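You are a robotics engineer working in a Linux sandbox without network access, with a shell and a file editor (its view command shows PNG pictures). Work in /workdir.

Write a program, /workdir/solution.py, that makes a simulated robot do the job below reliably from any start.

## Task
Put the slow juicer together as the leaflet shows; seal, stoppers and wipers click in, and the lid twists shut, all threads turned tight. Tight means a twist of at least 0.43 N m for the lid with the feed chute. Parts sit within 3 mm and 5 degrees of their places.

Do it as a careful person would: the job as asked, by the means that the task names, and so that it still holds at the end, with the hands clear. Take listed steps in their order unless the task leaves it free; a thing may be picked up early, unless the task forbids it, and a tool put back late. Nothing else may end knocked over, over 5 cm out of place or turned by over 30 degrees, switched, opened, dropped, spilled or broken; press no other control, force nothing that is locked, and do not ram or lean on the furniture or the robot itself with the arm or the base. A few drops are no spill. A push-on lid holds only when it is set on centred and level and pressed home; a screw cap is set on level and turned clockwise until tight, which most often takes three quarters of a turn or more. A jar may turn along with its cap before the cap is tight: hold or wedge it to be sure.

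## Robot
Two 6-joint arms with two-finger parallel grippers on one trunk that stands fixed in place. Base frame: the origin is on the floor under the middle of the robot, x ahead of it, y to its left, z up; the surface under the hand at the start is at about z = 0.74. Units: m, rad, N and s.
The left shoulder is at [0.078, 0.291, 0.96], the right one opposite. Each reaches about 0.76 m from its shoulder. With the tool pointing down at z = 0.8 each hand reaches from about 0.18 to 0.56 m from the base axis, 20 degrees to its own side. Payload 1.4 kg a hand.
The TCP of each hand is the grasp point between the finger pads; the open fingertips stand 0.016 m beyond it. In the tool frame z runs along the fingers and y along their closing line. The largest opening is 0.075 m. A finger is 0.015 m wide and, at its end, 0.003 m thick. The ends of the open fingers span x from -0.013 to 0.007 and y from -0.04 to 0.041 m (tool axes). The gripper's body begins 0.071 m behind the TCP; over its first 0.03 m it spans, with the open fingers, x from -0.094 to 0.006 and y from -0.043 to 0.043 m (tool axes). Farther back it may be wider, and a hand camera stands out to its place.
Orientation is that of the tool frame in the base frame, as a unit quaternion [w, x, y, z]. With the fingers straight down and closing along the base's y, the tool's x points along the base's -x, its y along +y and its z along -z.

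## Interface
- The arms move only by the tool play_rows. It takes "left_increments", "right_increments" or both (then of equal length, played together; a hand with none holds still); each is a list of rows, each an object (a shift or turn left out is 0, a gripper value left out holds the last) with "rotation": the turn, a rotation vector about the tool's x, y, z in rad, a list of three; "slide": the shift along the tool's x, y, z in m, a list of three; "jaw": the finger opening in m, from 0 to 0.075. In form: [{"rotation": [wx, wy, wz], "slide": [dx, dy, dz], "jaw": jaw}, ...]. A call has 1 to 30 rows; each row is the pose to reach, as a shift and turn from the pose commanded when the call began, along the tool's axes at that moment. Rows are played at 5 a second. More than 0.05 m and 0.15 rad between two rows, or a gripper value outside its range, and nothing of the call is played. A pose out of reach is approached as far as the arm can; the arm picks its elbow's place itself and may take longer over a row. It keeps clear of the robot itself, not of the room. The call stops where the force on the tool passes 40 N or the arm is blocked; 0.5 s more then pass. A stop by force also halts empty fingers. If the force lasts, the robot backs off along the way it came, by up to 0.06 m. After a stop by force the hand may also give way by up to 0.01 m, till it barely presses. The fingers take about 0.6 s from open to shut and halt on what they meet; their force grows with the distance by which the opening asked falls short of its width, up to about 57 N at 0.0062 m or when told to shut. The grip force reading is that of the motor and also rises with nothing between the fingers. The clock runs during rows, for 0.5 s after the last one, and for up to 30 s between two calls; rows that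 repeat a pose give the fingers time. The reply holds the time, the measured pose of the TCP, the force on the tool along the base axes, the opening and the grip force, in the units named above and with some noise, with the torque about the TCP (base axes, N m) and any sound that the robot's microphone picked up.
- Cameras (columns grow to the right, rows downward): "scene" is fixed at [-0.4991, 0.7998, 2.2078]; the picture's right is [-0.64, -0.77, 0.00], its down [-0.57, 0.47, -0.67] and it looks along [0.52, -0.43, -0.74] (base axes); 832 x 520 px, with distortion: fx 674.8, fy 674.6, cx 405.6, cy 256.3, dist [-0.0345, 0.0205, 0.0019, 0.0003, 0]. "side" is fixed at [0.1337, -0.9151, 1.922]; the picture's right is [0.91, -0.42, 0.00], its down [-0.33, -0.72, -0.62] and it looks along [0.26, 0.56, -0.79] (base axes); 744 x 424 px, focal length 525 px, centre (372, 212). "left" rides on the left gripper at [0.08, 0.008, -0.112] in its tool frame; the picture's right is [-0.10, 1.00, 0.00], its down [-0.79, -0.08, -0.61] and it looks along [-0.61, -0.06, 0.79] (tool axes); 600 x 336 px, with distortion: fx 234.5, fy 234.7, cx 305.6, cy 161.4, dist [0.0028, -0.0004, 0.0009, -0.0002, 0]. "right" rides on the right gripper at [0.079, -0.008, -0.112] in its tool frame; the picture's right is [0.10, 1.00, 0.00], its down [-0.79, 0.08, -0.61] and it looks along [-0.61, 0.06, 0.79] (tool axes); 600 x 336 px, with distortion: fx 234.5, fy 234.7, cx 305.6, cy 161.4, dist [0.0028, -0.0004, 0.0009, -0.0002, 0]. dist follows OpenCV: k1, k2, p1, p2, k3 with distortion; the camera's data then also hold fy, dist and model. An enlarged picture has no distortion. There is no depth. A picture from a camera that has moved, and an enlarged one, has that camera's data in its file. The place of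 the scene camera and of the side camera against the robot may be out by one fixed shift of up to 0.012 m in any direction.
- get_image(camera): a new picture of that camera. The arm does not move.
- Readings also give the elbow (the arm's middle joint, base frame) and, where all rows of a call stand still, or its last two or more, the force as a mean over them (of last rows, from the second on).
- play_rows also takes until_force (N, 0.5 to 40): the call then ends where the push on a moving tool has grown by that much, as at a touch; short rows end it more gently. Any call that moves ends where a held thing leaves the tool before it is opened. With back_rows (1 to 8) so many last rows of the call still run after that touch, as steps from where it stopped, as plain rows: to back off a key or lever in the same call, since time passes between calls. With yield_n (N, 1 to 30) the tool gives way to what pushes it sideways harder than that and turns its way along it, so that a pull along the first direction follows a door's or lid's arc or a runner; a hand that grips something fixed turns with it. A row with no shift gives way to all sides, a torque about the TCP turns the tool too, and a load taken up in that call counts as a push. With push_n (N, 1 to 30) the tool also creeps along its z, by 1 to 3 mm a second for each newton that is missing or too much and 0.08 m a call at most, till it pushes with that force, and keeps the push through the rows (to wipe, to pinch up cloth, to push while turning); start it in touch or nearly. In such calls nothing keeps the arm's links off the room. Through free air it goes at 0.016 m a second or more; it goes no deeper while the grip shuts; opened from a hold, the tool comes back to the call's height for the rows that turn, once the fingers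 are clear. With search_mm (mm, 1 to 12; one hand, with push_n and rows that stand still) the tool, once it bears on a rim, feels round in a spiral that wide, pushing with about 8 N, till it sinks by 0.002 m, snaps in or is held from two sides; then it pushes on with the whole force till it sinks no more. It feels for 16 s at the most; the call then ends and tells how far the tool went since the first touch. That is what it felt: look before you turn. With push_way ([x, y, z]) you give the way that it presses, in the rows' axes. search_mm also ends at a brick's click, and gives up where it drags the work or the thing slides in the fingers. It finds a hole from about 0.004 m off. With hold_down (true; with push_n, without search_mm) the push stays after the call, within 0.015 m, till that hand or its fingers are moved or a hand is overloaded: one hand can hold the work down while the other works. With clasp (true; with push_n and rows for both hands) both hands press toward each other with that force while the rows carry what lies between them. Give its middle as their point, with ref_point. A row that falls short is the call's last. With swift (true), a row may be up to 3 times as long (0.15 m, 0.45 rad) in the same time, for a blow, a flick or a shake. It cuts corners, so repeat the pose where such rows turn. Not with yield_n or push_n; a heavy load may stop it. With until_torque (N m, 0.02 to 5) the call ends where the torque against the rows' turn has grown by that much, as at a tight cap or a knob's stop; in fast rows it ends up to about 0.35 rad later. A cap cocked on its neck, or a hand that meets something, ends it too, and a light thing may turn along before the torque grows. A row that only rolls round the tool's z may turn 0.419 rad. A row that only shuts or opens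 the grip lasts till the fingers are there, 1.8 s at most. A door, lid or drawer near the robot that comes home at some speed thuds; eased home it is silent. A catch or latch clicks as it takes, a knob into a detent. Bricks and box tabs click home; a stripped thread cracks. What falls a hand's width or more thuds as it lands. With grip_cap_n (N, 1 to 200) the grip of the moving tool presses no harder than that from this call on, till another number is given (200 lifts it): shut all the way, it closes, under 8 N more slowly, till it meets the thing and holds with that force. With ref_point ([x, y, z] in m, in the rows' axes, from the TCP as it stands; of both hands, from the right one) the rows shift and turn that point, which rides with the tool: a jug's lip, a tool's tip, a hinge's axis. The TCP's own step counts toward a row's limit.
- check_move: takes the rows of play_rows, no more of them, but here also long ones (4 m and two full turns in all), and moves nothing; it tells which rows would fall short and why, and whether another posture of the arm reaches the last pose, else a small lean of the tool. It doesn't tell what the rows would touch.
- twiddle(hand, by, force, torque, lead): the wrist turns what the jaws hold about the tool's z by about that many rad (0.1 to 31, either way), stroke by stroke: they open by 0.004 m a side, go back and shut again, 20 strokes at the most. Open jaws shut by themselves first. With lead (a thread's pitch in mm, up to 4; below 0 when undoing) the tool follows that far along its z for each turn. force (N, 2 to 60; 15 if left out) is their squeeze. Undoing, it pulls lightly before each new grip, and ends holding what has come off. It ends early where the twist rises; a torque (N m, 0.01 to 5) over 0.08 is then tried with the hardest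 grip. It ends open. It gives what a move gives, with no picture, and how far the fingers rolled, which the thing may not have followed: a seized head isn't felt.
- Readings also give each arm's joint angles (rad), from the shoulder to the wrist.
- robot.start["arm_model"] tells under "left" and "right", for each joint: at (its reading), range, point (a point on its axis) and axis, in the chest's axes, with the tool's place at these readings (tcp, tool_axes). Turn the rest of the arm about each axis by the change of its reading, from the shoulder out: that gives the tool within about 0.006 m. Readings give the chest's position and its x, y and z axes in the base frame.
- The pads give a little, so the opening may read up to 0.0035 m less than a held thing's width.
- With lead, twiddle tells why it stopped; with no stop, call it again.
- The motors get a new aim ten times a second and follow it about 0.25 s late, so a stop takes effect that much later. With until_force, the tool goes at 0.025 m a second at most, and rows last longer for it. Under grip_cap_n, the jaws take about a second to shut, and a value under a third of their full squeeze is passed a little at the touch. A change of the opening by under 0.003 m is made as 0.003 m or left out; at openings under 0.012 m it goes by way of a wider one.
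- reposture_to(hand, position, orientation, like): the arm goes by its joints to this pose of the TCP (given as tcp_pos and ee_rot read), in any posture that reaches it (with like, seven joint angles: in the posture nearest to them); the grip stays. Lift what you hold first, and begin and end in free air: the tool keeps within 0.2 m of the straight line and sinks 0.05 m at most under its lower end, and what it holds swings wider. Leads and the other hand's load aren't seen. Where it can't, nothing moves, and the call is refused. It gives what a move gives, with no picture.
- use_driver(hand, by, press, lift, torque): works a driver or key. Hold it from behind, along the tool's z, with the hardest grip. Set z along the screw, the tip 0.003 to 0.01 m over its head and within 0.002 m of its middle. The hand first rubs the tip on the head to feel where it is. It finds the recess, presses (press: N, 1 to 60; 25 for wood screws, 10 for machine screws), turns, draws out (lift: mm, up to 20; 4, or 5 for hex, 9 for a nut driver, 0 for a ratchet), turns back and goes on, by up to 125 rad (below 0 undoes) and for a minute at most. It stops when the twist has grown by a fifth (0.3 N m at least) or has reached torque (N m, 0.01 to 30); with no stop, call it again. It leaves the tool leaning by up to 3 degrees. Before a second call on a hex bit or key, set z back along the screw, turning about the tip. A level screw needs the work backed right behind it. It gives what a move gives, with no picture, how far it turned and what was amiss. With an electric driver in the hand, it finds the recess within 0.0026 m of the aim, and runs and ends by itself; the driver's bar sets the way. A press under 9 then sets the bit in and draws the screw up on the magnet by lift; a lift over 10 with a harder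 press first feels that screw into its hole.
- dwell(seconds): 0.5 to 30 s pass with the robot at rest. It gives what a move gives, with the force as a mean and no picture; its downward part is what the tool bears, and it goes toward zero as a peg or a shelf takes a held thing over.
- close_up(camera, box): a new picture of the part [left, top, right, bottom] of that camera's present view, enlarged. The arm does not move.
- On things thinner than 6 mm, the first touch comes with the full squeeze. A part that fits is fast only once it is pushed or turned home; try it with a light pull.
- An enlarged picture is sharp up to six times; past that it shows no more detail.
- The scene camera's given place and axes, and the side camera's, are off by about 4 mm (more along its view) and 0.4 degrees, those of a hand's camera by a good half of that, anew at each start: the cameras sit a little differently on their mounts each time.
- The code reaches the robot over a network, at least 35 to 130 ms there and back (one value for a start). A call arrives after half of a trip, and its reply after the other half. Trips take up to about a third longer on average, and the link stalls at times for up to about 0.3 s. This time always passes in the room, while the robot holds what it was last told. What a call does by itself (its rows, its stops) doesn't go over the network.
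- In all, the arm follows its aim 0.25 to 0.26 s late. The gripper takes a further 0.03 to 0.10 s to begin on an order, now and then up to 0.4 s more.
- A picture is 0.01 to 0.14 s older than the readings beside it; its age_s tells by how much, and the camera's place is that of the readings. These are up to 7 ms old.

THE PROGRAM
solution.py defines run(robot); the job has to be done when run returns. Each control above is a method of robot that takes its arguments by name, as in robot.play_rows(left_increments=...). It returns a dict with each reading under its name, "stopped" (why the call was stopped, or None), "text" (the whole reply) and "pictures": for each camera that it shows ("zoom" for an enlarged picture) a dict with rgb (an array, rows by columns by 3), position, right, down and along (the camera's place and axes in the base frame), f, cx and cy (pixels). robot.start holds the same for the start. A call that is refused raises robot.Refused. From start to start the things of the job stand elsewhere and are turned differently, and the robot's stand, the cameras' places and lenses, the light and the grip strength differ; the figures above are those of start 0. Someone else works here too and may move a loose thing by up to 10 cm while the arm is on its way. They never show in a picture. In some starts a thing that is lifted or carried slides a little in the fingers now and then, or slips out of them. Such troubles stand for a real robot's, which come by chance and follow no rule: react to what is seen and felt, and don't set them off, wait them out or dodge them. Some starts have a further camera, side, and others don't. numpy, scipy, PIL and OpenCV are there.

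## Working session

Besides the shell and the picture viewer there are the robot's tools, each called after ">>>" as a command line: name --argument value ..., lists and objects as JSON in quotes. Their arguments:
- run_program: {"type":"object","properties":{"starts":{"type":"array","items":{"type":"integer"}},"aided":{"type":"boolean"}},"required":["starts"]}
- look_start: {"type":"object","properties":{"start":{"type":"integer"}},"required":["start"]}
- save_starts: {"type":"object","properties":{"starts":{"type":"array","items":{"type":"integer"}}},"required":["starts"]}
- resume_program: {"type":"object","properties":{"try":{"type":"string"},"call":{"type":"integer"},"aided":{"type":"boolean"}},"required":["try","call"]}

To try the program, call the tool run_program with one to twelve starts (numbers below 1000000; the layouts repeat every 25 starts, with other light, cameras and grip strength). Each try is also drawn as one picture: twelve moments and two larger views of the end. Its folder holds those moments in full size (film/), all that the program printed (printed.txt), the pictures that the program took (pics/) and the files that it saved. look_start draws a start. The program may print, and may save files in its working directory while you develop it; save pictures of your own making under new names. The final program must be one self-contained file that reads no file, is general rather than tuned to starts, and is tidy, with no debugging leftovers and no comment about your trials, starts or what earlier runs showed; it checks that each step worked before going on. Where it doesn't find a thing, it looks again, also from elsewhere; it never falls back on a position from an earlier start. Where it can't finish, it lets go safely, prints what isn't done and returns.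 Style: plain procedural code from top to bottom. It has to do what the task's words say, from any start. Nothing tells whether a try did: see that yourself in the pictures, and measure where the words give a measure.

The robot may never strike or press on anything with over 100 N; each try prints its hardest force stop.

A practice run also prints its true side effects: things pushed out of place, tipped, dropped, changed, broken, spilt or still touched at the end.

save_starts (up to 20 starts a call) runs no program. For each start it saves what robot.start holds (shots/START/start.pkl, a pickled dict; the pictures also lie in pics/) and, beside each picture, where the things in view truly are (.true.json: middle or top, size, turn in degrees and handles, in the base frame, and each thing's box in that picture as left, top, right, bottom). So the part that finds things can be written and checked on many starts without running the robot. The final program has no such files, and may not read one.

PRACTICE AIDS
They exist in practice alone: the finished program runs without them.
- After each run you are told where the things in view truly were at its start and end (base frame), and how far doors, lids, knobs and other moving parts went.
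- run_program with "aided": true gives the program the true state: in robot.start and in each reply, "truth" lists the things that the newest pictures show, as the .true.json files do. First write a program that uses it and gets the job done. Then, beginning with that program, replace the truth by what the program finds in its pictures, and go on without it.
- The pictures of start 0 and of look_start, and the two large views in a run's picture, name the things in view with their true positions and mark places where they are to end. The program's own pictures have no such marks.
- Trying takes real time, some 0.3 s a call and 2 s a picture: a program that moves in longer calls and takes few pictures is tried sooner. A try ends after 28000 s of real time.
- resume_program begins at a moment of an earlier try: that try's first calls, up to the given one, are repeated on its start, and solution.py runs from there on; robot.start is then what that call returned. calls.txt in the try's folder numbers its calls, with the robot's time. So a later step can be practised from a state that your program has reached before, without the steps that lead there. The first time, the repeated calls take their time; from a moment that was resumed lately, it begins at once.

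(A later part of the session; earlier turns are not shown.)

>>> run_program --starts '[1,2,5,7,11,14]' --aided true

```text
start 1: the program ran to its end; ended at 38 s after 95 calls; force stops 0; side effects: none; picture: runs/009_start1/film.png
truly, at the start (base frame, m): juicer motor base middle [0.465, 0.019, 0.827], turned -22.0 degrees; juice beaker middle [0.392, -0.248, 0.795], turned -120.0 degrees; foam sieve middle [0.323, -0.373, 0.762], turned -89.0 degrees; pulp cup middle [0.428, -0.357, 0.8], turned -89.0 degrees; cleaning brush middle [0.255, -0.287, 0.765], turned 1.0 degrees; juicing drum middle [0.582, 0.387, 0.786], turned 74.0 degrees; wiper frame middle [0.38, 0.455, 0.77], turned -90.0 degrees; steel strainer middle [0.364, 0.305, 0.777], turned 100.0 degrees; auger middle [0.633, -0.508, 0.771], turned 25.0 degrees; feed funnel middle [0.647, -0.381, 0.763], turned 7.0 degrees; food pusher middle [0.313, -0.498, 0.797], turned 19.0 degrees; shaft seal middle [0.269, 0.509, 0.76], turned 106.0 degrees; juice stopper middle [0.416, 0.205, 0.753], turned -170.0 degrees; pulp stopper middle [0.252, 0.201, 0.754], turned 68.0 degrees; silicone wiper middle [0.257, 0.31, 0.775], turned -90.0 degrees; silicone wiper middle [0.257, 0.255, 0.775], turned -90.0 degrees
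truly, at the end (base frame, m): juicer motor base middle [0.465, 0.019, 0.827], turned -22.0 degrees; juice beaker middle [0.392, -0.248, 0.795], turned -120.0 degrees; foam sieve middle [0.323, -0.373, 0.762], turned -89.0 degrees; pulp cup middle [0.428, -0.357, 0.8], turned -89.0 degrees; cleaning brush middle [0.255, -0.287, 0.765], turned 1.0 degrees; juicing drum middle [0.582, 0.387, 0.786], turned 74.0 degrees; wiper frame middle [0.38, 0.455, 0.77], turned -90.0 degrees; steel strainer middle [0.364, 0.305, 0.777], turned 100.0 degrees; auger middle [0.633, -0.508, 0.771], turned 25.0 degrees; feed funnel middle [0.647, -0.381, 0.763], turned 7.0 degrees; food pusher middle [0.313, -0.498, 0.797], turned 19.0 degrees; shaft seal middle [0.269, 0.509, 0.76], turned 106.0 degrees; juice stopper middle [0.416, 0.205, 0.753], turned -170.0 degrees; pulp stopper middle [0.252, 0.201, 0.754], turned 68.0 degrees; silicone wiper middle [0.257, 0.31, 0.775], turned -90.0 degrees; silicone wiper middle [0.257, 0.255, 0.775], turned -90.0 degrees

start 2: the program ran to its end; ended at 36 s after 91 calls; force stops 0; side effects: none; picture: runs/009_start2/film.png
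truly, at the start (base frame, m): juicer motor base middle [0.513, -0.074, 0.827], turned 1.0 degrees; juice beaker middle [0.35, -0.291, 0.795], turned 158.0 degrees; foam sieve middle [0.336, -0.463, 0.762], turned -93.0 degrees; pulp cup middle [0.435, -0.428, 0.8], turned -174.0 degrees; cleaning brush middle [0.275, -0.372, 0.765], turned -3.0 degrees; juicing drum middle [0.527, 0.302, 0.786], turned -91.0 degrees; wiper frame middle [0.367, 0.39, 0.77], turned -91.0 degrees; steel strainer middle [0.354, 0.158, 0.777], turned -111.0 degrees; auger middle [0.477, -0.615, 0.772], turned -131.0 degrees; feed funnel middle [0.658, -0.541, 0.762], turned -105.0 degrees; food pusher middle [0.292, -0.586, 0.797], turned 25.0 degrees; shaft seal middle [0.23, 0.419, 0.76], turned -114.0 degrees; juice stopper middle [0.252, 0.158, 0.761], turned 117.0 degrees; pulp stopper middle [0.251, 0.307, 0.761], turned -91.0 degrees; silicone wiper middle [0.242, 0.247, 0.775], turned -91.0 degrees; silicone wiper middle [0.241, 0.192, 0.775], turned -91.0 degrees
truly, at the end (base frame, m): juicer motor base middle [0.513, -0.074, 0.827], turned 1.0 degrees; juice beaker middle [0.35, -0.291, 0.795], turned 158.0 degrees; foam sieve middle [0.336, -0.463, 0.762], turned -93.0 degrees; pulp cup middle [0.435, -0.428, 0.8], turned -174.0 degrees; cleaning brush middle [0.275, -0.372, 0.765], turned -3.0 degrees; juicing drum middle [0.527, 0.302, 0.786], turned -91.0 degrees; wiper frame middle [0.367, 0.39, 0.77], turned -91.0 degrees; steel strainer middle [0.354, 0.158, 0.777], turned -111.0 degrees; auger middle [0.477, -0.615, 0.772], turned -131.0 degrees; feed funnel middle [0.658, -0.541, 0.762], turned -105.0 degrees; food pusher middle [0.292, -0.586, 0.797], turned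 25.0 degrees; shaft seal middle [0.23, 0.419, 0.76], turned -114.0 degrees; juice stopper middle [0.252, 0.158, 0.761], turned 117.0 degrees; pulp stopper middle [0.251, 0.307, 0.761], turned -91.0 degrees; silicone wiper middle [0.242, 0.247, 0.775], turned -91.0 degrees; silicone wiper middle [0.241, 0.192, 0.775], turned -91.0 degrees

start 5: the program ran to its end; ended at 31 s after 95 calls; force stops 0; side effects: none; picture: runs/009_start5/film.png
truly, at the start (base frame, m): juicer motor base middle [0.585, 0.032, 0.827], turned -20.0 degrees; juice beaker middle [0.54, -0.218, 0.795], turned -20.0 degrees; foam sieve middle [0.464, -0.353, 0.762], turned -94.0 degrees; pulp cup middle [0.57, -0.345, 0.8], turned -94.0 degrees; cleaning brush middle [0.404, -0.261, 0.765], turned -4.0 degrees; juicing drum middle [0.715, 0.405, 0.786], turned 105.0 degrees; wiper frame middle [0.53, 0.455, 0.77], turned -90.0 degrees; steel strainer middle [0.531, 0.333, 0.777], turned 0.0 degrees; auger middle [0.566, -0.46, 0.773], turned -150.0 degrees; feed funnel middle [0.699, -0.434, 0.766], turned -94.0 degrees; food pusher middle [0.381, -0.544, 0.762], turned 142.0 degrees; shaft seal middle [0.386, 0.538, 0.757], turned 179.0 degrees; juice stopper middle [0.433, 0.436, 0.761], turned -36.0 degrees; pulp stopper middle [0.484, 0.244, 0.761], turned -53.0 degrees; silicone wiper middle [0.407, 0.31, 0.775], turned -90.0 degrees; silicone wiper middle [0.407, 0.255, 0.775], turned -90.0 degrees
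truly, at the end (base frame, m): juicer motor base middle [0.585, 0.032, 0.827], turned -20.0 degrees; juice beaker middle [0.54, -0.218, 0.795], turned -20.0 degrees; foam sieve middle [0.464, -0.353, 0.762], turned -94.0 degrees; pulp cup middle [0.57, -0.345, 0.8], turned -94.0 degrees; cleaning brush middle [0.404, -0.261, 0.765], turned -4.0 degrees; juicing drum middle [0.715, 0.405, 0.786], turned 105.0 degrees; wiper frame middle [0.53, 0.455, 0.77], turned -90.0 degrees; steel strainer middle [0.531, 0.333, 0.777], turned 0.0 degrees; auger middle [0.566, -0.46, 0.773], turned -150.0 degrees; feed funnel middle [0.699, -0.434, 0.766], turned -94.0 degrees; food pusher middle [0.381, -0.544, 0.762], turned 142.0 degrees; shaft seal middle [0.386, 0.538, 0.757], turned 179.0 degrees; juice stopper middle [0.433, 0.436, 0.761], turned -36.0 degrees; pulp stopper middle [0.484, 0.244, 0.761], turned -53.0 degrees; silicone wiper middle [0.407, 0.31, 0.775], turned -90.0 degrees; silicone wiper middle [0.407, 0.255, 0.775], turned -90.0 degrees

start 7: the program ran to its end; ended at 35 s after 95 calls; force stops 0; side effects: none; picture: runs/009_start7/film.png
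truly, at the start (base frame, m): juicer motor base middle [0.492, 0.039, 0.827], turned 179.0 degrees; juice beaker middle [0.4, -0.174, 0.793], turned 71.0 degrees; foam sieve middle [0.32, -0.37, 0.762], turned -90.0 degrees; pulp cup middle [0.438, -0.321, 0.8], turned 139.0 degrees; cleaning brush middle [0.254, -0.282, 0.765], turned 0.0 degrees; juicing drum middle [0.583, 0.349, 0.786], turned -72.0 degrees; wiper frame middle [0.38, 0.524, 0.77], turned 97.0 degrees; steel strainer middle [0.415, 0.234, 0.777], turned 88.0 degrees; auger middle [0.514, -0.47, 0.773], turned 77.0 degrees; feed funnel middle [0.727, -0.407, 0.758], turned -108.0 degrees; food pusher middle [0.275, -0.57, 0.762], turned -178.0 degrees; shaft seal middle [0.218, 0.52, 0.757], turned 148.0 degrees; juice stopper middle [0.251, 0.222, 0.761], turned 153.0 degrees; pulp stopper middle [0.306, 0.237, 0.761], turned 66.0 degrees; silicone wiper middle [0.259, 0.31, 0.775], turned -90.0 degrees; silicone wiper middle [0.259, 0.255, 0.775], turned -90.0 degrees
truly, at the end (base frame, m): juicer motor base middle [0.492, 0.039, 0.827], turned 179.0 degrees; juice beaker middle [0.4, -0.174, 0.793], turned 71.0 degrees; foam sieve middle [0.32, -0.37, 0.762], turned -90.0 degrees; pulp cup middle [0.438, -0.321, 0.8], turned 139.0 degrees; cleaning brush middle [0.254, -0.282, 0.765], turned 0.0 degrees; juicing drum middle [0.583, 0.349, 0.786], turned -72.0 degrees; wiper frame middle [0.38, 0.524, 0.77], turned 97.0 degrees; steel strainer middle [0.415, 0.234, 0.777], turned 88.0 degrees; auger middle [0.514, -0.47, 0.773], turned 77.0 degrees; feed funnel middle [0.727, -0.407, 0.758], turned -108.0 degrees; food pusher middle [0.275, -0.57, 0.762], turned -178.0 degrees; shaft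 seal middle [0.218, 0.52, 0.757], turned 148.0 degrees; juice stopper middle [0.251, 0.222, 0.761], turned 153.0 degrees; pulp stopper middle [0.306, 0.237, 0.761], turned 66.0 degrees; silicone wiper middle [0.259, 0.31, 0.775], turned -90.0 degrees; silicone wiper middle [0.259, 0.255, 0.775], turned -90.0 degrees

start 11: the program ran to its end; ended at 32 s after 91 calls; force stops 0; side effects: none; picture: runs/009_start11/film.png
truly, at the start (base frame, m): juicer motor base middle [0.554, -0.081, 0.827], turned 165.0 degrees; juice beaker middle [0.478, -0.329, 0.795], turned -157.0 degrees; foam sieve middle [0.401, -0.458, 0.762], turned -87.0 degrees; pulp cup middle [0.505, -0.438, 0.8], turned -87.0 degrees; cleaning brush middle [0.33, -0.374, 0.765], turned 3.0 degrees; juicing drum middle [0.667, 0.251, 0.786], turned -99.0 degrees; wiper frame middle [0.478, 0.351, 0.77], turned -87.0 degrees; steel strainer middle [0.471, 0.152, 0.777], turned 174.0 degrees; auger middle [0.531, -0.542, 0.773], turned -87.0 degrees; feed funnel middle [0.699, -0.499, 0.766], turned -86.0 degrees; food pusher middle [0.371, -0.546, 0.797], turned -121.0 degrees; shaft seal middle [0.371, 0.387, 0.76], turned 90.0 degrees; juice stopper middle [0.443, 0.24, 0.761], turned 176.0 degrees; pulp stopper middle [0.342, 0.244, 0.761], turned 138.0 degrees; silicone wiper middle [0.364, 0.2, 0.775], turned -87.0 degrees; silicone wiper middle [0.367, 0.145, 0.775], turned -87.0 degrees
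truly, at the end (base frame, m): juicer motor base middle [0.554, -0.081, 0.827], turned 165.0 degrees; juice beaker middle [0.478, -0.329, 0.795], turned -157.0 degrees; foam sieve middle [0.401, -0.458, 0.762], turned -87.0 degrees; pulp cup middle [0.505, -0.438, 0.8], turned -87.0 degrees; cleaning brush middle [0.33, -0.374, 0.765], turned 3.0 degrees; juicing drum middle [0.667, 0.251, 0.786], turned -99.0 degrees; wiper frame middle [0.478, 0.351, 0.77], turned -87.0 degrees; steel strainer middle [0.471, 0.152, 0.777], turned 174.0 degrees; auger middle [0.531, -0.542, 0.773], turned -87.0 degrees; feed funnel middle [0.699, -0.499, 0.766], turned -86.0 degrees; food pusher middle [0.371, -0.546, 0.797], turned -121.0 degrees; shaft seal middle [0.371, 0.387, 0.76], turned 90.0 degrees; juice stopper middle [0.443, 0.24, 0.761], turned 176.0 degrees; pulp stopper middle [0.342, 0.244, 0.761], turned 138.0 degrees; silicone wiper middle [0.364, 0.2, 0.775], turned -87.0 degrees; silicone wiper middle [0.367, 0.145, 0.775], turned -87.0 degrees

start 14: the program ran to its end; ended at 33 s after 95 calls; force stops 0; side effects: none; picture: runs/009_start14/film.png
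truly, at the start (base frame, m): juicer motor base middle [0.602, 0.037, 0.827], turned -2.0 degrees; juice beaker middle [0.553, -0.245, 0.795], turned -89.0 degrees; foam sieve middle [0.455, -0.371, 0.762], turned -89.0 degrees; pulp cup middle [0.56, -0.355, 0.8], turned -89.0 degrees; cleaning brush middle [0.387, -0.284, 0.765], turned 1.0 degrees; juicing drum middle [0.707, 0.319, 0.786], turned -91.0 degrees; wiper frame middle [0.514, 0.488, 0.77], turned 106.0 degrees; steel strainer middle [0.511, 0.224, 0.777], turned -170.0 degrees; auger middle [0.389, -0.47, 0.773], turned 13.0 degrees; feed funnel middle [0.769, -0.427, 0.764], turned -100.0 degrees; food pusher middle [0.551, -0.461, 0.797], turned 113.0 degrees; shaft seal middle [0.394, 0.485, 0.757], turned -101.0 degrees; juice stopper middle [0.402, 0.39, 0.761], turned 160.0 degrees; pulp stopper middle [0.453, 0.366, 0.761], turned -112.0 degrees; silicone wiper middle [0.422, 0.267, 0.775], turned -91.0 degrees; silicone wiper middle [0.421, 0.212, 0.775], turned -91.0 degrees
truly, at the end (base frame, m): juicer motor base middle [0.602, 0.037, 0.827], turned -2.0 degrees; juice beaker middle [0.553, -0.245, 0.795], turned -89.0 degrees; foam sieve middle [0.455, -0.371, 0.762], turned -89.0 degrees; pulp cup middle [0.56, -0.355, 0.8], turned -89.0 degrees; cleaning brush middle [0.387, -0.284, 0.765], turned 1.0 degrees; juicing drum middle [0.707, 0.319, 0.786], turned -91.0 degrees; wiper frame middle [0.514, 0.488, 0.77], turned 106.0 degrees; steel strainer middle [0.511, 0.224, 0.777], turned -170.0 degrees; auger middle [0.389, -0.47, 0.773], turned 13.0 degrees; feed funnel middle [0.769, -0.427, 0.764], turned -100.0 degrees; food pusher middle [0.551, -0.461, 0.797], turned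 113.0 degrees; shaft seal middle [0.394, 0.485, 0.757], turned -101.0 degrees; juice stopper middle [0.402, 0.39, 0.761], turned 160.0 degrees; pulp stopper middle [0.453, 0.366, 0.761], turned -112.0 degrees; silicone wiper middle [0.422, 0.267, 0.775], turned -91.0 degrees; silicone wiper middle [0.421, 0.212, 0.775], turned -91.0 degrees
```

```bash
cd /workdir; ls -la --time-style=full-iso runs/*/survey.pkl; du -sh runs
```

```text
-rw-r--r-- 1 agent agent 69294204 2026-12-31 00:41:08.422043832 +0000 runs/009_start1/survey.pkl
-rw-r--r-- 1 agent agent 66460410 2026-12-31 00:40:54.914043262 +0000 runs/009_start11/survey.pkl
-rw-r--r-- 1 agent agent 71195574 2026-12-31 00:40:53.358043197 +0000 runs/009_start14/survey.pkl
-rw-r--r-- 1 agent agent 67184443 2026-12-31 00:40:51.454043116 +0000 runs/009_start2/survey.pkl
-rw-r--r-- 1 agent agent 72063004 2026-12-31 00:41:05.162043695 +0000 runs/009_start5/survey.pkl
-rw-r--r-- 1 agent agent 72310364 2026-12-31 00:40:55.686043295 +0000 runs/009_start7/survey.pkl
868M	runs
```

```bash
cd /workdir; ls; ls src dev runs
```

```text
dev
mont.py
pics
runs
shots
solution.py
src
start0
tools_truth.py
v
dev:
AB.pkl
P.json
e1.py
env.py
lib0.py
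params.py
prof.py
shape.py
showv.py
views13.pkl

runs:
002_start0
003_start0
004_start2
005_start4
006_start4
007_start13
008_start13
009_start1
009_start11
009_start14
009_start2
009_start5
009_start7

src:
00_head.py
10_solids.py
30_fit.py
```

```bash
cd /workdir; cat src/00_head.py src/10_solids.py src/30_fit.py
```

```text
"""Put the slow juicer together as its leaflet shows.

Every part has a small solid model. Its pose is found by fitting the model's edges to enlarged
pictures, and is measured again before each grip, in the grip, and after each step.
"""
import itertools

import cv2
import numpy as np
from scipy.spatial.transform import Rotation

MM = 1e-3
DEG = np.pi / 180
X, Y, Z = np.eye(3)
TABLE = 0.74
MAT = 0.748


# ---------------------------------------------------------------- poses

def turn(vector):
    return cv2.Rodrigues(np.asarray(vector, float))[0]


def turn_of(matrix):
    return Rotation.from_matrix(matrix[:3, :3]).as_rotvec()


def pose(rotation=None, position=None):
    m = np.eye(4)
    if rotation is not None:
        m[:3, :3] = rotation
    if position is not None:
        m[:3, 3] = position
    return m


def inverse(m):
    return pose(m[:3, :3].T, -m[:3, :3].T @ m[:3, 3])


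def apply(m, points):
    return np.asarray(points) @ m[:3, :3].T + m[:3, 3]


def shifted(m, shift):
    return pose(m[:3, :3], m[:3, 3] + shift)


def turned(m, vector, pivot):
    r = turn(vector)
    return pose(r @ m[:3, :3], pivot + r @ (m[:3, 3] - pivot))


def norm(v):
    return np.linalg.norm(v, axis=-1)


def unit(v):
    return v / (norm(v)[..., None] + 1e-12)


def wrap(angle, period=2 * np.pi):
    return (angle + period / 2) % period - period / 2


def heading(v):
    return np.arctan2(v[1], v[0])


def flat(angle):
    return np.array([np.cos(angle), np.sin(angle), 0.0])


def angle_between(a, b):
    return np.arctan2(norm(np.cross(a, b)), a @ b)


def swing(a, b):
    """The shortest turn, as a vector, that brings direction a to direction b."""
    return unit(np.cross(a, b)) * angle_between(a, b)


def between(a, b, share):
    return pose(turn(share * turn_of(b[:3, :3] @ a[:3, :3].T)) @ a[:3, :3],
                a[:3, 3] + share * (b[:3, 3] - a[:3, 3]))


def standing(position, yaw=0.0):
    return pose(turn(yaw * Z), position)


# ---------------------------------------------------------------- solid models (sizes in mm)

def lathe(*corners, at=(0, 0)):
    """A solid of revolution. Corners are (radius, height, mark), up the outside and down the inside.

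    Mark 1: the corner shows as a line; 0: only where it is the outline; -1: never.
    """
    c = np.array(corners, float)
    return {'rz': c[:, :2] * MM, 'mark': c[:, 2], 'at': np.array([*at, 0.0]) * MM}


def block(x, y, z, mark=1):
    low, high = np.array([x, y, z], float).T * MM
    return {'low': np.minimum(low, high), 'high': np.maximum(low, high), 'mark': mark}


def ring_points(solid, radius, height, angles):
    radial = np.stack([np.cos(angles), np.sin(angles), 0 * angles], 1)
    return solid['at'] + radial * np.reshape(radius, (-1, 1)) + np.reshape(height, (-1, 1)) * Z, radial


def face_normals(solid):
    step = np.roll(solid['rz'], -1, 0) - solid['rz']
    return unit(np.stack([step[:, 1], -step[:, 0]], 1))


def creases(solid, spacing):
    """Points on a solid's corners: place, direction, the two faces' normals and the mark."""
    out = []
    if 'rz' in solid:
        normals = face_normals(solid)
        for k, (radius, height) in enumerate(solid['rz']):
            if radius > 0 and solid['mark'][k] >= 0:
                count = max(20, int(2 * np.pi * radius / spacing))
                points, radial = ring_points(solid, radius, np.full(count, height),
                                             np.arange(count) * 2 * np.pi / count)
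                faces = [radial * n[0] + Z * n[1] for n in (normals[k - 1], normals[k])]
                out.append(np.c_[points, np.cross(Z, radial), faces[0], faces[1], np.full(count, solid['mark'][k])])
    elif solid['mark'] >= 0:
        ends = np.array([solid['low'], solid['high']])
        for a, i, j in itertools.product(range(3), (0, 1), (0, 1)):
            b, c = (a + 1) % 3, (a + 2) % 3
            count = max(2, int((ends[1, a] - ends[0, a]) / spacing))
            row = np.zeros((count, 13))
            row[:, a] = ends[0, a] + (np.arange(count) + 0.7) / (count + 0.4) * (ends[1, a] - ends[0, a])
            row[:, [b, c, 3 + a, 6 + b, 9 + c, 12]] = ends[i, b], ends[j, c], 1, 2 * i - 1, 2 * j - 1, solid['mark']
            out.append(row)
    return out


def model(solids, spacing, clear=False, **more):
    part = dict(solids=solids, spacing=spacing * MM, clear=clear, **more)
    part['creases'] = np.vstack([c for s in solids for c in creases(s, part['spacing'])])
    part['skin'] = np.vstack([skin(s, max(part['spacing'] * 2, 4 * MM)) for s in solids])
    low, high = part['skin'].min(0), part['skin'].max(0)
    part['middle'] = np.array([0, 0, (low[2] + high[2]) / 2])
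    part['radius'] = norm(part['skin'] - part['middle']).max()
    part['height'] = high[2]
    return part


def skin(solid, spacing):
    """Points spread over a solid's surface."""
    if 'rz' not in solid:
        axes = [np.linspace(a, b, int((b - a) / spacing) + 2) for a, b in zip(solid['low'], solid['high'])]
        grid = np.stack(np.meshgrid(*axes), -1).reshape(-1, 3)
        return grid[((grid == solid['low']) | (grid == solid['high'])).any(1)]
    out = []
    for a, b in zip(solid['rz'], np.roll(solid['rz'], -1, 0)):
        for radius, height in np.linspace(a, b, int(norm(b - a) / spacing) + 1, endpoint=False):
            count = int(2 * np.pi * radius / spacing) + 1
            out.append(ring_points(solid, radius, np.full(count, height), np.arange(count) * 2 * np.pi / count)[0])
    return np.vstack(out)


def outline(part, eye):
    """The edges that a camera at eye could see: points, their directions and the ways out of the solid."""
    c = part['creases']
    view = eye - c[:, :3]
    front = [(c[:, k:k + 3] * view).sum(1) > 0 for k in (6, 9)]
    marked = (c[:, 12] > 0) & (front[0] | front[1] | part['clear'])
    c = c[(front[0] != front[1]) | marked]
    out = [np.c_[c[:, :6], unit(c[:, 6:9] + c[:, 9:12])]]
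    for solid in part['solids']:
        if 'rz' not in solid:
            continue
        e = eye - solid['at']
        for a, b, n in zip(solid['rz'], np.roll(solid['rz'], -1, 0), face_normals(solid)):
            if n[0] < 0.2 or norm(b - a) < 2.5 * MM:
                continue
            cosine = (a[0] + (b[0] - a[0]) * (e[2] - a[1]) / (b[1] - a[1])) / (np.hypot(e[0], e[1]) + 1e-9)
            if abs(cosine) < 0.95:
                count = max(2, int(norm(b - a) / part['spacing']))
                rz = np.tile(a + (np.arange(count)[:, None] + 0.5) / count * (b - a), (2, 1))
                angles = heading(e) + np.repeat([-1, 1], count) * np.arccos(cosine)
                points, radial = ring_points(solid, rz[:, 0], rz[:, 1], angles)
                out.append(np.c_[points, Z * n[0] - radial * n[1], radial * n[0] + Z * n[1]])
    out = np.vstack(out)
    return out[:, :3], out[:, 3:6], out[:, 6:]


def hides(part, points, eye):
    """Which of the points the part hides from the eye."""
    hidden = np.zeros(len(points), bool)
    ray = eye - points
    share = np.clip(((part['middle'] - points) * ray).sum(1) / (ray * ray).sum(1), 0, 1)
    near = np.flatnonzero(norm(points + share[:, None] * ray - part['middle']) < part['radius'])
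    if not len(near):
        return hidden
    d = ray[near] + 1e-12
    for solid in part['solids']:
        if 'rz' not in solid:
            t = (np.array([solid['low'], solid['high']])[:, None] - points[near]) / d
            hidden[near] |= np.maximum(t.min(0).max(1), 0) < np.minimum(t.max(0).min(1), 1)
            continue
        p = points[near] - solid['at']
        a = solid['rz']
        dr, dz = (np.roll(a, -1, 0) - a).T
        dz = np.where(np.abs(dz) < 1e-6, 1e-6, dz)
        t0, t1 = (a[:, 1] - p[:, 2:]) / d[:, 2:], dz / d[:, 2:]
        dd, pd = (d[:, :2] ** 2).sum(1)[:, None], (p[:, :2] * d[:, :2]).sum(1)[:, None]
        qa = dd * t1 ** 2 - dr ** 2 + 1e-20
        qb = (dd * t0 + pd) * t1 - a[:, 0] * dr
        qc = (p[:, :2] ** 2).sum(1)[:, None] + (2 * pd + dd * t0) * t0 - a[:, 0] ** 2
        square = qb * qb - qa * qc
        for sign in (-1, 1):
            along = (sign * np.sqrt(np.maximum(square, 0)) - qb) / qa
            t = t0 + along * t1
            hidden[near] |= ((square > 0) & (along >= 0) & (along <= 1) & (t > 0) & (t < 1)).any(1)
    return hidden


def distance(part, points):
    """How far the points lie outside the part (below 0: inside)."""
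    best = np.full(len(points), np.inf)
    for solid in part['solids']:
        if 'rz' in solid:
            p = points - solid['at']
            a = solid['rz']
            dr, dz = (np.roll(a, -1, 0) - a).T
            r, z = np.hypot(p[:, 0], p[:, 1])[:, None] - a[:, 0], p[:, 2:] - a[:, 1]
            share = np.clip((r * dr + z * dz) / (dr * dr + dz * dz), 0, 1)
            gap = np.sqrt(((r - share * dr) ** 2 + (z - share * dz) ** 2).min(1))
            crossings = ((z < 0) != (z < dz)) & (r < dr * z / (dz + 1e-12))
            gap[crossings.sum(1) % 2 == 1] *= -1
        else:
            over = np.maximum(solid['low'] - points, points - solid['high'])
            gap = norm(np.maximum(over, 0)) + np.minimum(over.max(1), 0)
        best = np.minimum(best, gap)
    return best


# ---------------------------------------------------------------- where things are, and edge fitting

PLACE = {}    # name -> pose, in the frame of its parent
PARENT = {}   # name -> what it rides on; absent for what stands in the room


def chain(name):
    return [name] + (chain(PARENT[name]) if name in PARENT else [])


def where(name):
    return where(PARENT[name]) @ PLACE[name] if name in PARENT else PLACE[name]


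def put(name, m):
    PLACE[name] = inverse(where(PARENT[name])) @ m if name in PARENT else m


def attach(name, parent):
    m = where(name)
    PARENT.pop(name, None)
    if parent:
        PARENT[name] = parent
    put(name, m)


def middle(name):
    return apply(where(name), PARTS[name]['middle']) if name in PARTS else where(name)[:3, 3]


def make_shot(picture, camera):
    """An undistorted picture in brightness and two colour channels, with its level of grain."""
    mix = np.array([[0.45, 0.65, 0.35], [0.8, -0.8, 0.0], [0.35, 0.35, -0.7]], np.float32)
    image = cv2.GaussianBlur(cv2.transform(picture['rgb'].astype(np.float32), mix), (0, 0), 0.9)
    grain = np.percentile(norm(image[2::3, ::3] - image[:-2:3, ::3]), 35) / 2
    return {'rgb': picture['rgb'], 'image': image, 'grain': grain, 'camera': camera, 'fields': {},
            'f': picture['f'], 'centre': np.array([picture['cx'], picture['cy']]) - PIXEL_ORIGIN,
            'size': np.array(image.shape[1::-1]), 'masks': []}


def project(shot, points):
    p = apply(inverse(where(shot['camera'])), points)
    return shot['centre'] + shot['f'] * p[..., :2] / np.maximum(p[..., 2:], 1e-3), p[..., 2]


def edge_points(shot, name, others=True):
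    """The part's edge points that the picture should show: in its frame, as pixels, and the pixels' normals."""
    part, m, eye = PARTS[name], where(name), where(shot['camera'])[:3, 3]
    local_eye = apply(inverse(m), eye)
    points, along, outward = outline(part, local_eye)
    pixels, depth = project(shot, apply(m, points))
    keep = (depth > 0.02) & (pixels > 4).all(1) & (pixels < shot['size'] - 5).all(1)
    keep &= apply(m, points)[:, 2] > TABLE - 0.03
    if not part['clear']:
        keep[keep] = ~hides(part, (points + 0.4 * MM * outward)[keep], local_eye)
    for other in PLACE if others else ():
        if other != name and other in PARTS and not PARTS[other]['clear'] and keep.any():
            back = inverse(where(other))
            lifted = (points + 0.6 * MM * outward + 1.5 * MM * unit(local_eye - points))[keep]
            keep[keep] = ~hides(PARTS[other], apply(back @ m, lifted), apply(back, eye))
    for hull, near in shot['masks'] if others else ():
        side = np.roll(hull, -1, 0) - hull
        offset = pixels[:, None] - hull
        keep &= ~((side[:, 0] * offset[..., 1] - side[:, 1] * offset[..., 0] > 0).all(1) & (depth > near))
    points, pixels = points[keep], pixels[keep]
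    tangent = unit(project(shot, apply(m, points + 0.1 * MM * along[keep]))[0] - pixels)
    return points, pixels, tangent[:, ::-1] * [1, -1]


def edges_across(shot, pixels, normals, reach):
    """The strongest edges within reach along each normal: their offsets and strengths (0 to 1)."""
    offsets = np.arange(-reach - 2, reach + 3, dtype=np.float32)
    line = pixels[:, None] + offsets[:, None] * normals[:, None]
    colour = 0
    for aside in (-3, -1.5, 0, 1.5, 3):
        at = (line + aside * normals[:, None, ::-1] * [1, -1]).astype(np.float32)
        colour = colour + cv2.remap(shot['image'], at, None, cv2.INTER_LINEAR, borderMode=cv2.BORDER_REPLICATE)
    slope = norm(colour[:, 2:] - colour[:, :-2]).astype(np.float32) / 10
    before, here, after = slope[:, :-2], slope[:, 1:-1], slope[:, 2:]
    floor = 1.3 * shot['grain'] + 0.25
    strength = here ** 2 / (here ** 2 + floor ** 2 * 2) * np.sqrt(here / (here + 5 * floor))
    strength *= np.minimum(1, 1.6 * here / (cv2.dilate(slope, np.ones((1, 9), np.uint8))[:, 1:-1] + 1e-6))
    strength *= (here > before) & (here >= after)
    exact = offsets[2:-2] + np.clip(0.5 * (after - before) / (2 * here - before - after + 1e-6), -0.5, 0.5)
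    best = np.argsort(-strength, 1)[:, :6]
    return np.take_along_axis(exact, best, 1), np.take_along_axis(strength, best, 1)


def spread(shift, angle, axes=None):
    """A pose's uncertainty as a covariance, from a shift in mm and an angle in degrees (one or three each)."""
    c = np.diag(np.r_[np.ones(3) * shift * MM, np.ones(3) * angle * DEG] ** 2)
    return c if axes is None else np.kron(np.eye(2), axes) @ c @ np.kron(np.eye(2), axes).T


def nudge(name, step):
    put(name, shifted(turned(where(name), step[3:], middle(name)), step[:3]))


def departure(name, old):
    """How far a thing now lies from its old place in its parent's frame."""
    m = where(name)
    old = where(PARENT[name]) @ old if name in PARENT else old
    local = apply(inverse(m), middle(name))
    return np.r_[apply(m, local) - apply(old, local), turn_of(m[:3, :3] @ old[:3, :3].T)]


def scan(shot, name, reach):
    points, pixels, normals = edge_points(shot, name)
    if len(points) < 6:
        return None
    scale = shot['f'] / norm(middle(name) - where(shot['camera'])[:3, 3])
    offsets, strengths = edges_across(shot, pixels, normals, int(np.clip(reach * scale, 5, 40)))
    noise = np.hypot(0.5, 0.15 * MM * scale) * np.sqrt(max(1.0, len(points) / 50))
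    return dict(shot=shot, name=name, points=points, pixels=pixels, normals=normals, scale=scale,
                offsets=offsets, strengths=strengths, noise=noise, tight=np.hypot(0.8, 0.2 * MM * scale))


def match(s, width):
    """Soft choice among the edges near each model point: the miss in pixels, its weight, and the support."""
    world = apply(where(s['name']), s['points'])
    gap = s['offsets'] - ((project(s['shot'], world)[0] - s['pixels']) * s['normals']).sum(1)[:, None]
    likely = s['strengths'] * np.exp(-0.5 * (gap / max(width * s['scale'], s['tight'])) ** 2)
    total = likely.sum(1)
    return world, (likely * gap).sum(1) / (total + 1e-9), total / (total + 0.2), likely.max(1)


def pixel_slopes(s, world, free):
    """How each point's pixel moves along its normal with a shift and turn of each free thing."""
    camera = where(s['shot']['camera'])
    p = apply(inverse(camera), world)
    pull = np.c_[s['normals'], -(s['normals'] * p[:, :2]).sum(1) / p[:, 2]] * s['shot']['f'] / p[:, 2:]
    pull = pull @ camera[:3, :3].T
    slopes = np.zeros((len(p), 6 * len(free)))
    for k, name in enumerate(free):
        sign = (name in chain(s['name'])) - (name in chain(s['shot']['camera']))
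        if sign:
            slopes[:, 6 * k:6 * k + 6] = sign * np.c_[pull, np.cross(world - middle(name), pull)]
    return slopes


def fit(views, free, widths=(2.0, 0.7, 0.0), anchor=None):
    """Move the free things till the models' edges lie on those of the pictures.

    views: (shot, part) pairs. free: name -> covariance about its place in anchor (or where it is now).
    Returns each view's support (0 to 1) and number of points, and each free thing's covariance.
    """
    anchor = anchor or {name: PLACE[name] for name in free}
    prior = np.zeros((6 * len(free),) * 2)
    for k, name in enumerate(free):
        prior[6 * k:6 * k + 6, 6 * k:6 * k + 6] = np.linalg.inv(free[name])
    for width, narrower in zip(widths, [*widths[1:], 0.0]):
        scans = [scan(shot, name, (3 * width + 1) * MM) for shot, name in views]
        for share in (0, 0.25, 0.5, 0.75):
            normal = prior.copy()
            right = -prior @ np.concatenate([departure(name, anchor[name]) for name in free])
            for s in filter(None, scans):
                world, miss, weight, _ = match(s, (width + share * (narrower - width)) * MM)
                slopes = pixel_slopes(s, world, free)
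                weighted = slopes.T * weight / s['noise'] ** 2
                normal += weighted @ slopes
                right += weighted @ miss
            step = np.linalg.solve(normal, right)
            for k, name in enumerate(free):
                nudge(name, 1.3 * step[6 * k:6 * k + 6])
    covariance = np.linalg.inv(normal)
    support = [(match(s, 0)[3].mean(), len(s['points'])) if s else (0.0, 0) for s in scans]
    return np.array(support), {n: covariance[6 * k:6 * k + 6, 6 * k:6 * k + 6] for k, n in enumerate(free)}


def edge_field(shot, shrink):
    """The picture's edges, made smaller, as cosine and sine of twice their direction."""
    if shrink not in shot['fields']:
        small = cv2.resize(shot['image'], None, fx=1 / shrink, fy=1 / shrink, interpolation=cv2.INTER_AREA)
        gx, gy = (cv2.Sobel(small, -1, *k, scale=1 / 8) for k in ((1, 0), (0, 1)))
        xx, yy, xy = (gx * gx).sum(2), (gy * gy).sum(2), (gx * gy).sum(2)
        power = xx + yy
        level = 0.7 * power + 0.3 * cv2.dilate(power, np.ones((5, 5), np.uint8)) + (1.2 + shot['grain']) ** 2
        shot['fields'][shrink] = cv2.GaussianBlur(np.dstack([xx - yy, 2 * xy]) / level[..., None], (0, 0), 0.8)
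    return shot['fields'][shrink]


def shift_scores(shot, pixels, normals, shifts, shrink):
    """How well an outline agrees with the picture's edges at each of the shifts (in pixels)."""
    pick = np.linspace(0, len(pixels) - 1, min(len(pixels), 220)).astype(int)
    nx, ny = normals[pick].T.astype(np.float32)
    at = ((pixels[pick] + 0.5) / shrink - 0.5).astype(np.float32) + (shifts / shrink).astype(np.float32)[:, None]
    found = cv2.remap(edge_field(shot, shrink), at, None, cv2.INTER_LINEAR)
    return found.reshape(len(shifts), -1) @ np.stack([nx * nx - ny * ny, 2 * nx * ny], 1).ravel() / len(pick)


def best_shift(shot, names, reach):
    """The shift of the parts across the line of sight that suits the picture best, and its score."""
    found = [edge_points(shot, name) for name in names]
    pixels, normals = (np.vstack([f[k] for f in found]) for k in (1, 2))
    if len(pixels) < 8:
        return np.zeros(3), 0.0
    camera = where(shot['camera'])
    scale = shot['f'] / project(shot, middle(names[0]))[1]
    shrink = int(np.clip(round(min(reach * scale / 18, scale * PARTS[names[0]]['radius'] / 14)), 1, 6))
    steps = min(int(reach * scale / shrink) + 1, 60)
    shifts = np.mgrid[-steps:steps + 1, -steps:steps + 1].reshape(2, -1).T * float(shrink)
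    scores = shift_scores(shot, pixels, normals, shifts, shrink)
    best = np.argmax(scores * (1 - 0.15 * (norm(shifts) / (steps * shrink)) ** 2))
    return camera[:3, :2] @ shifts[best] / scale, scores[best]


def slide_camera(shot, names, reach):
    """Turn a camera so that the parts' outlines fall on the picture's."""
    shift, score = best_shift(shot, names, reach)
    camera = where(shot['camera'])
    sight = middle(names[0]) - camera[:3, 3]
    put(shot['camera'], turned(camera, swing(sight + shift, sight), camera[:3, 3]))
    return score
```

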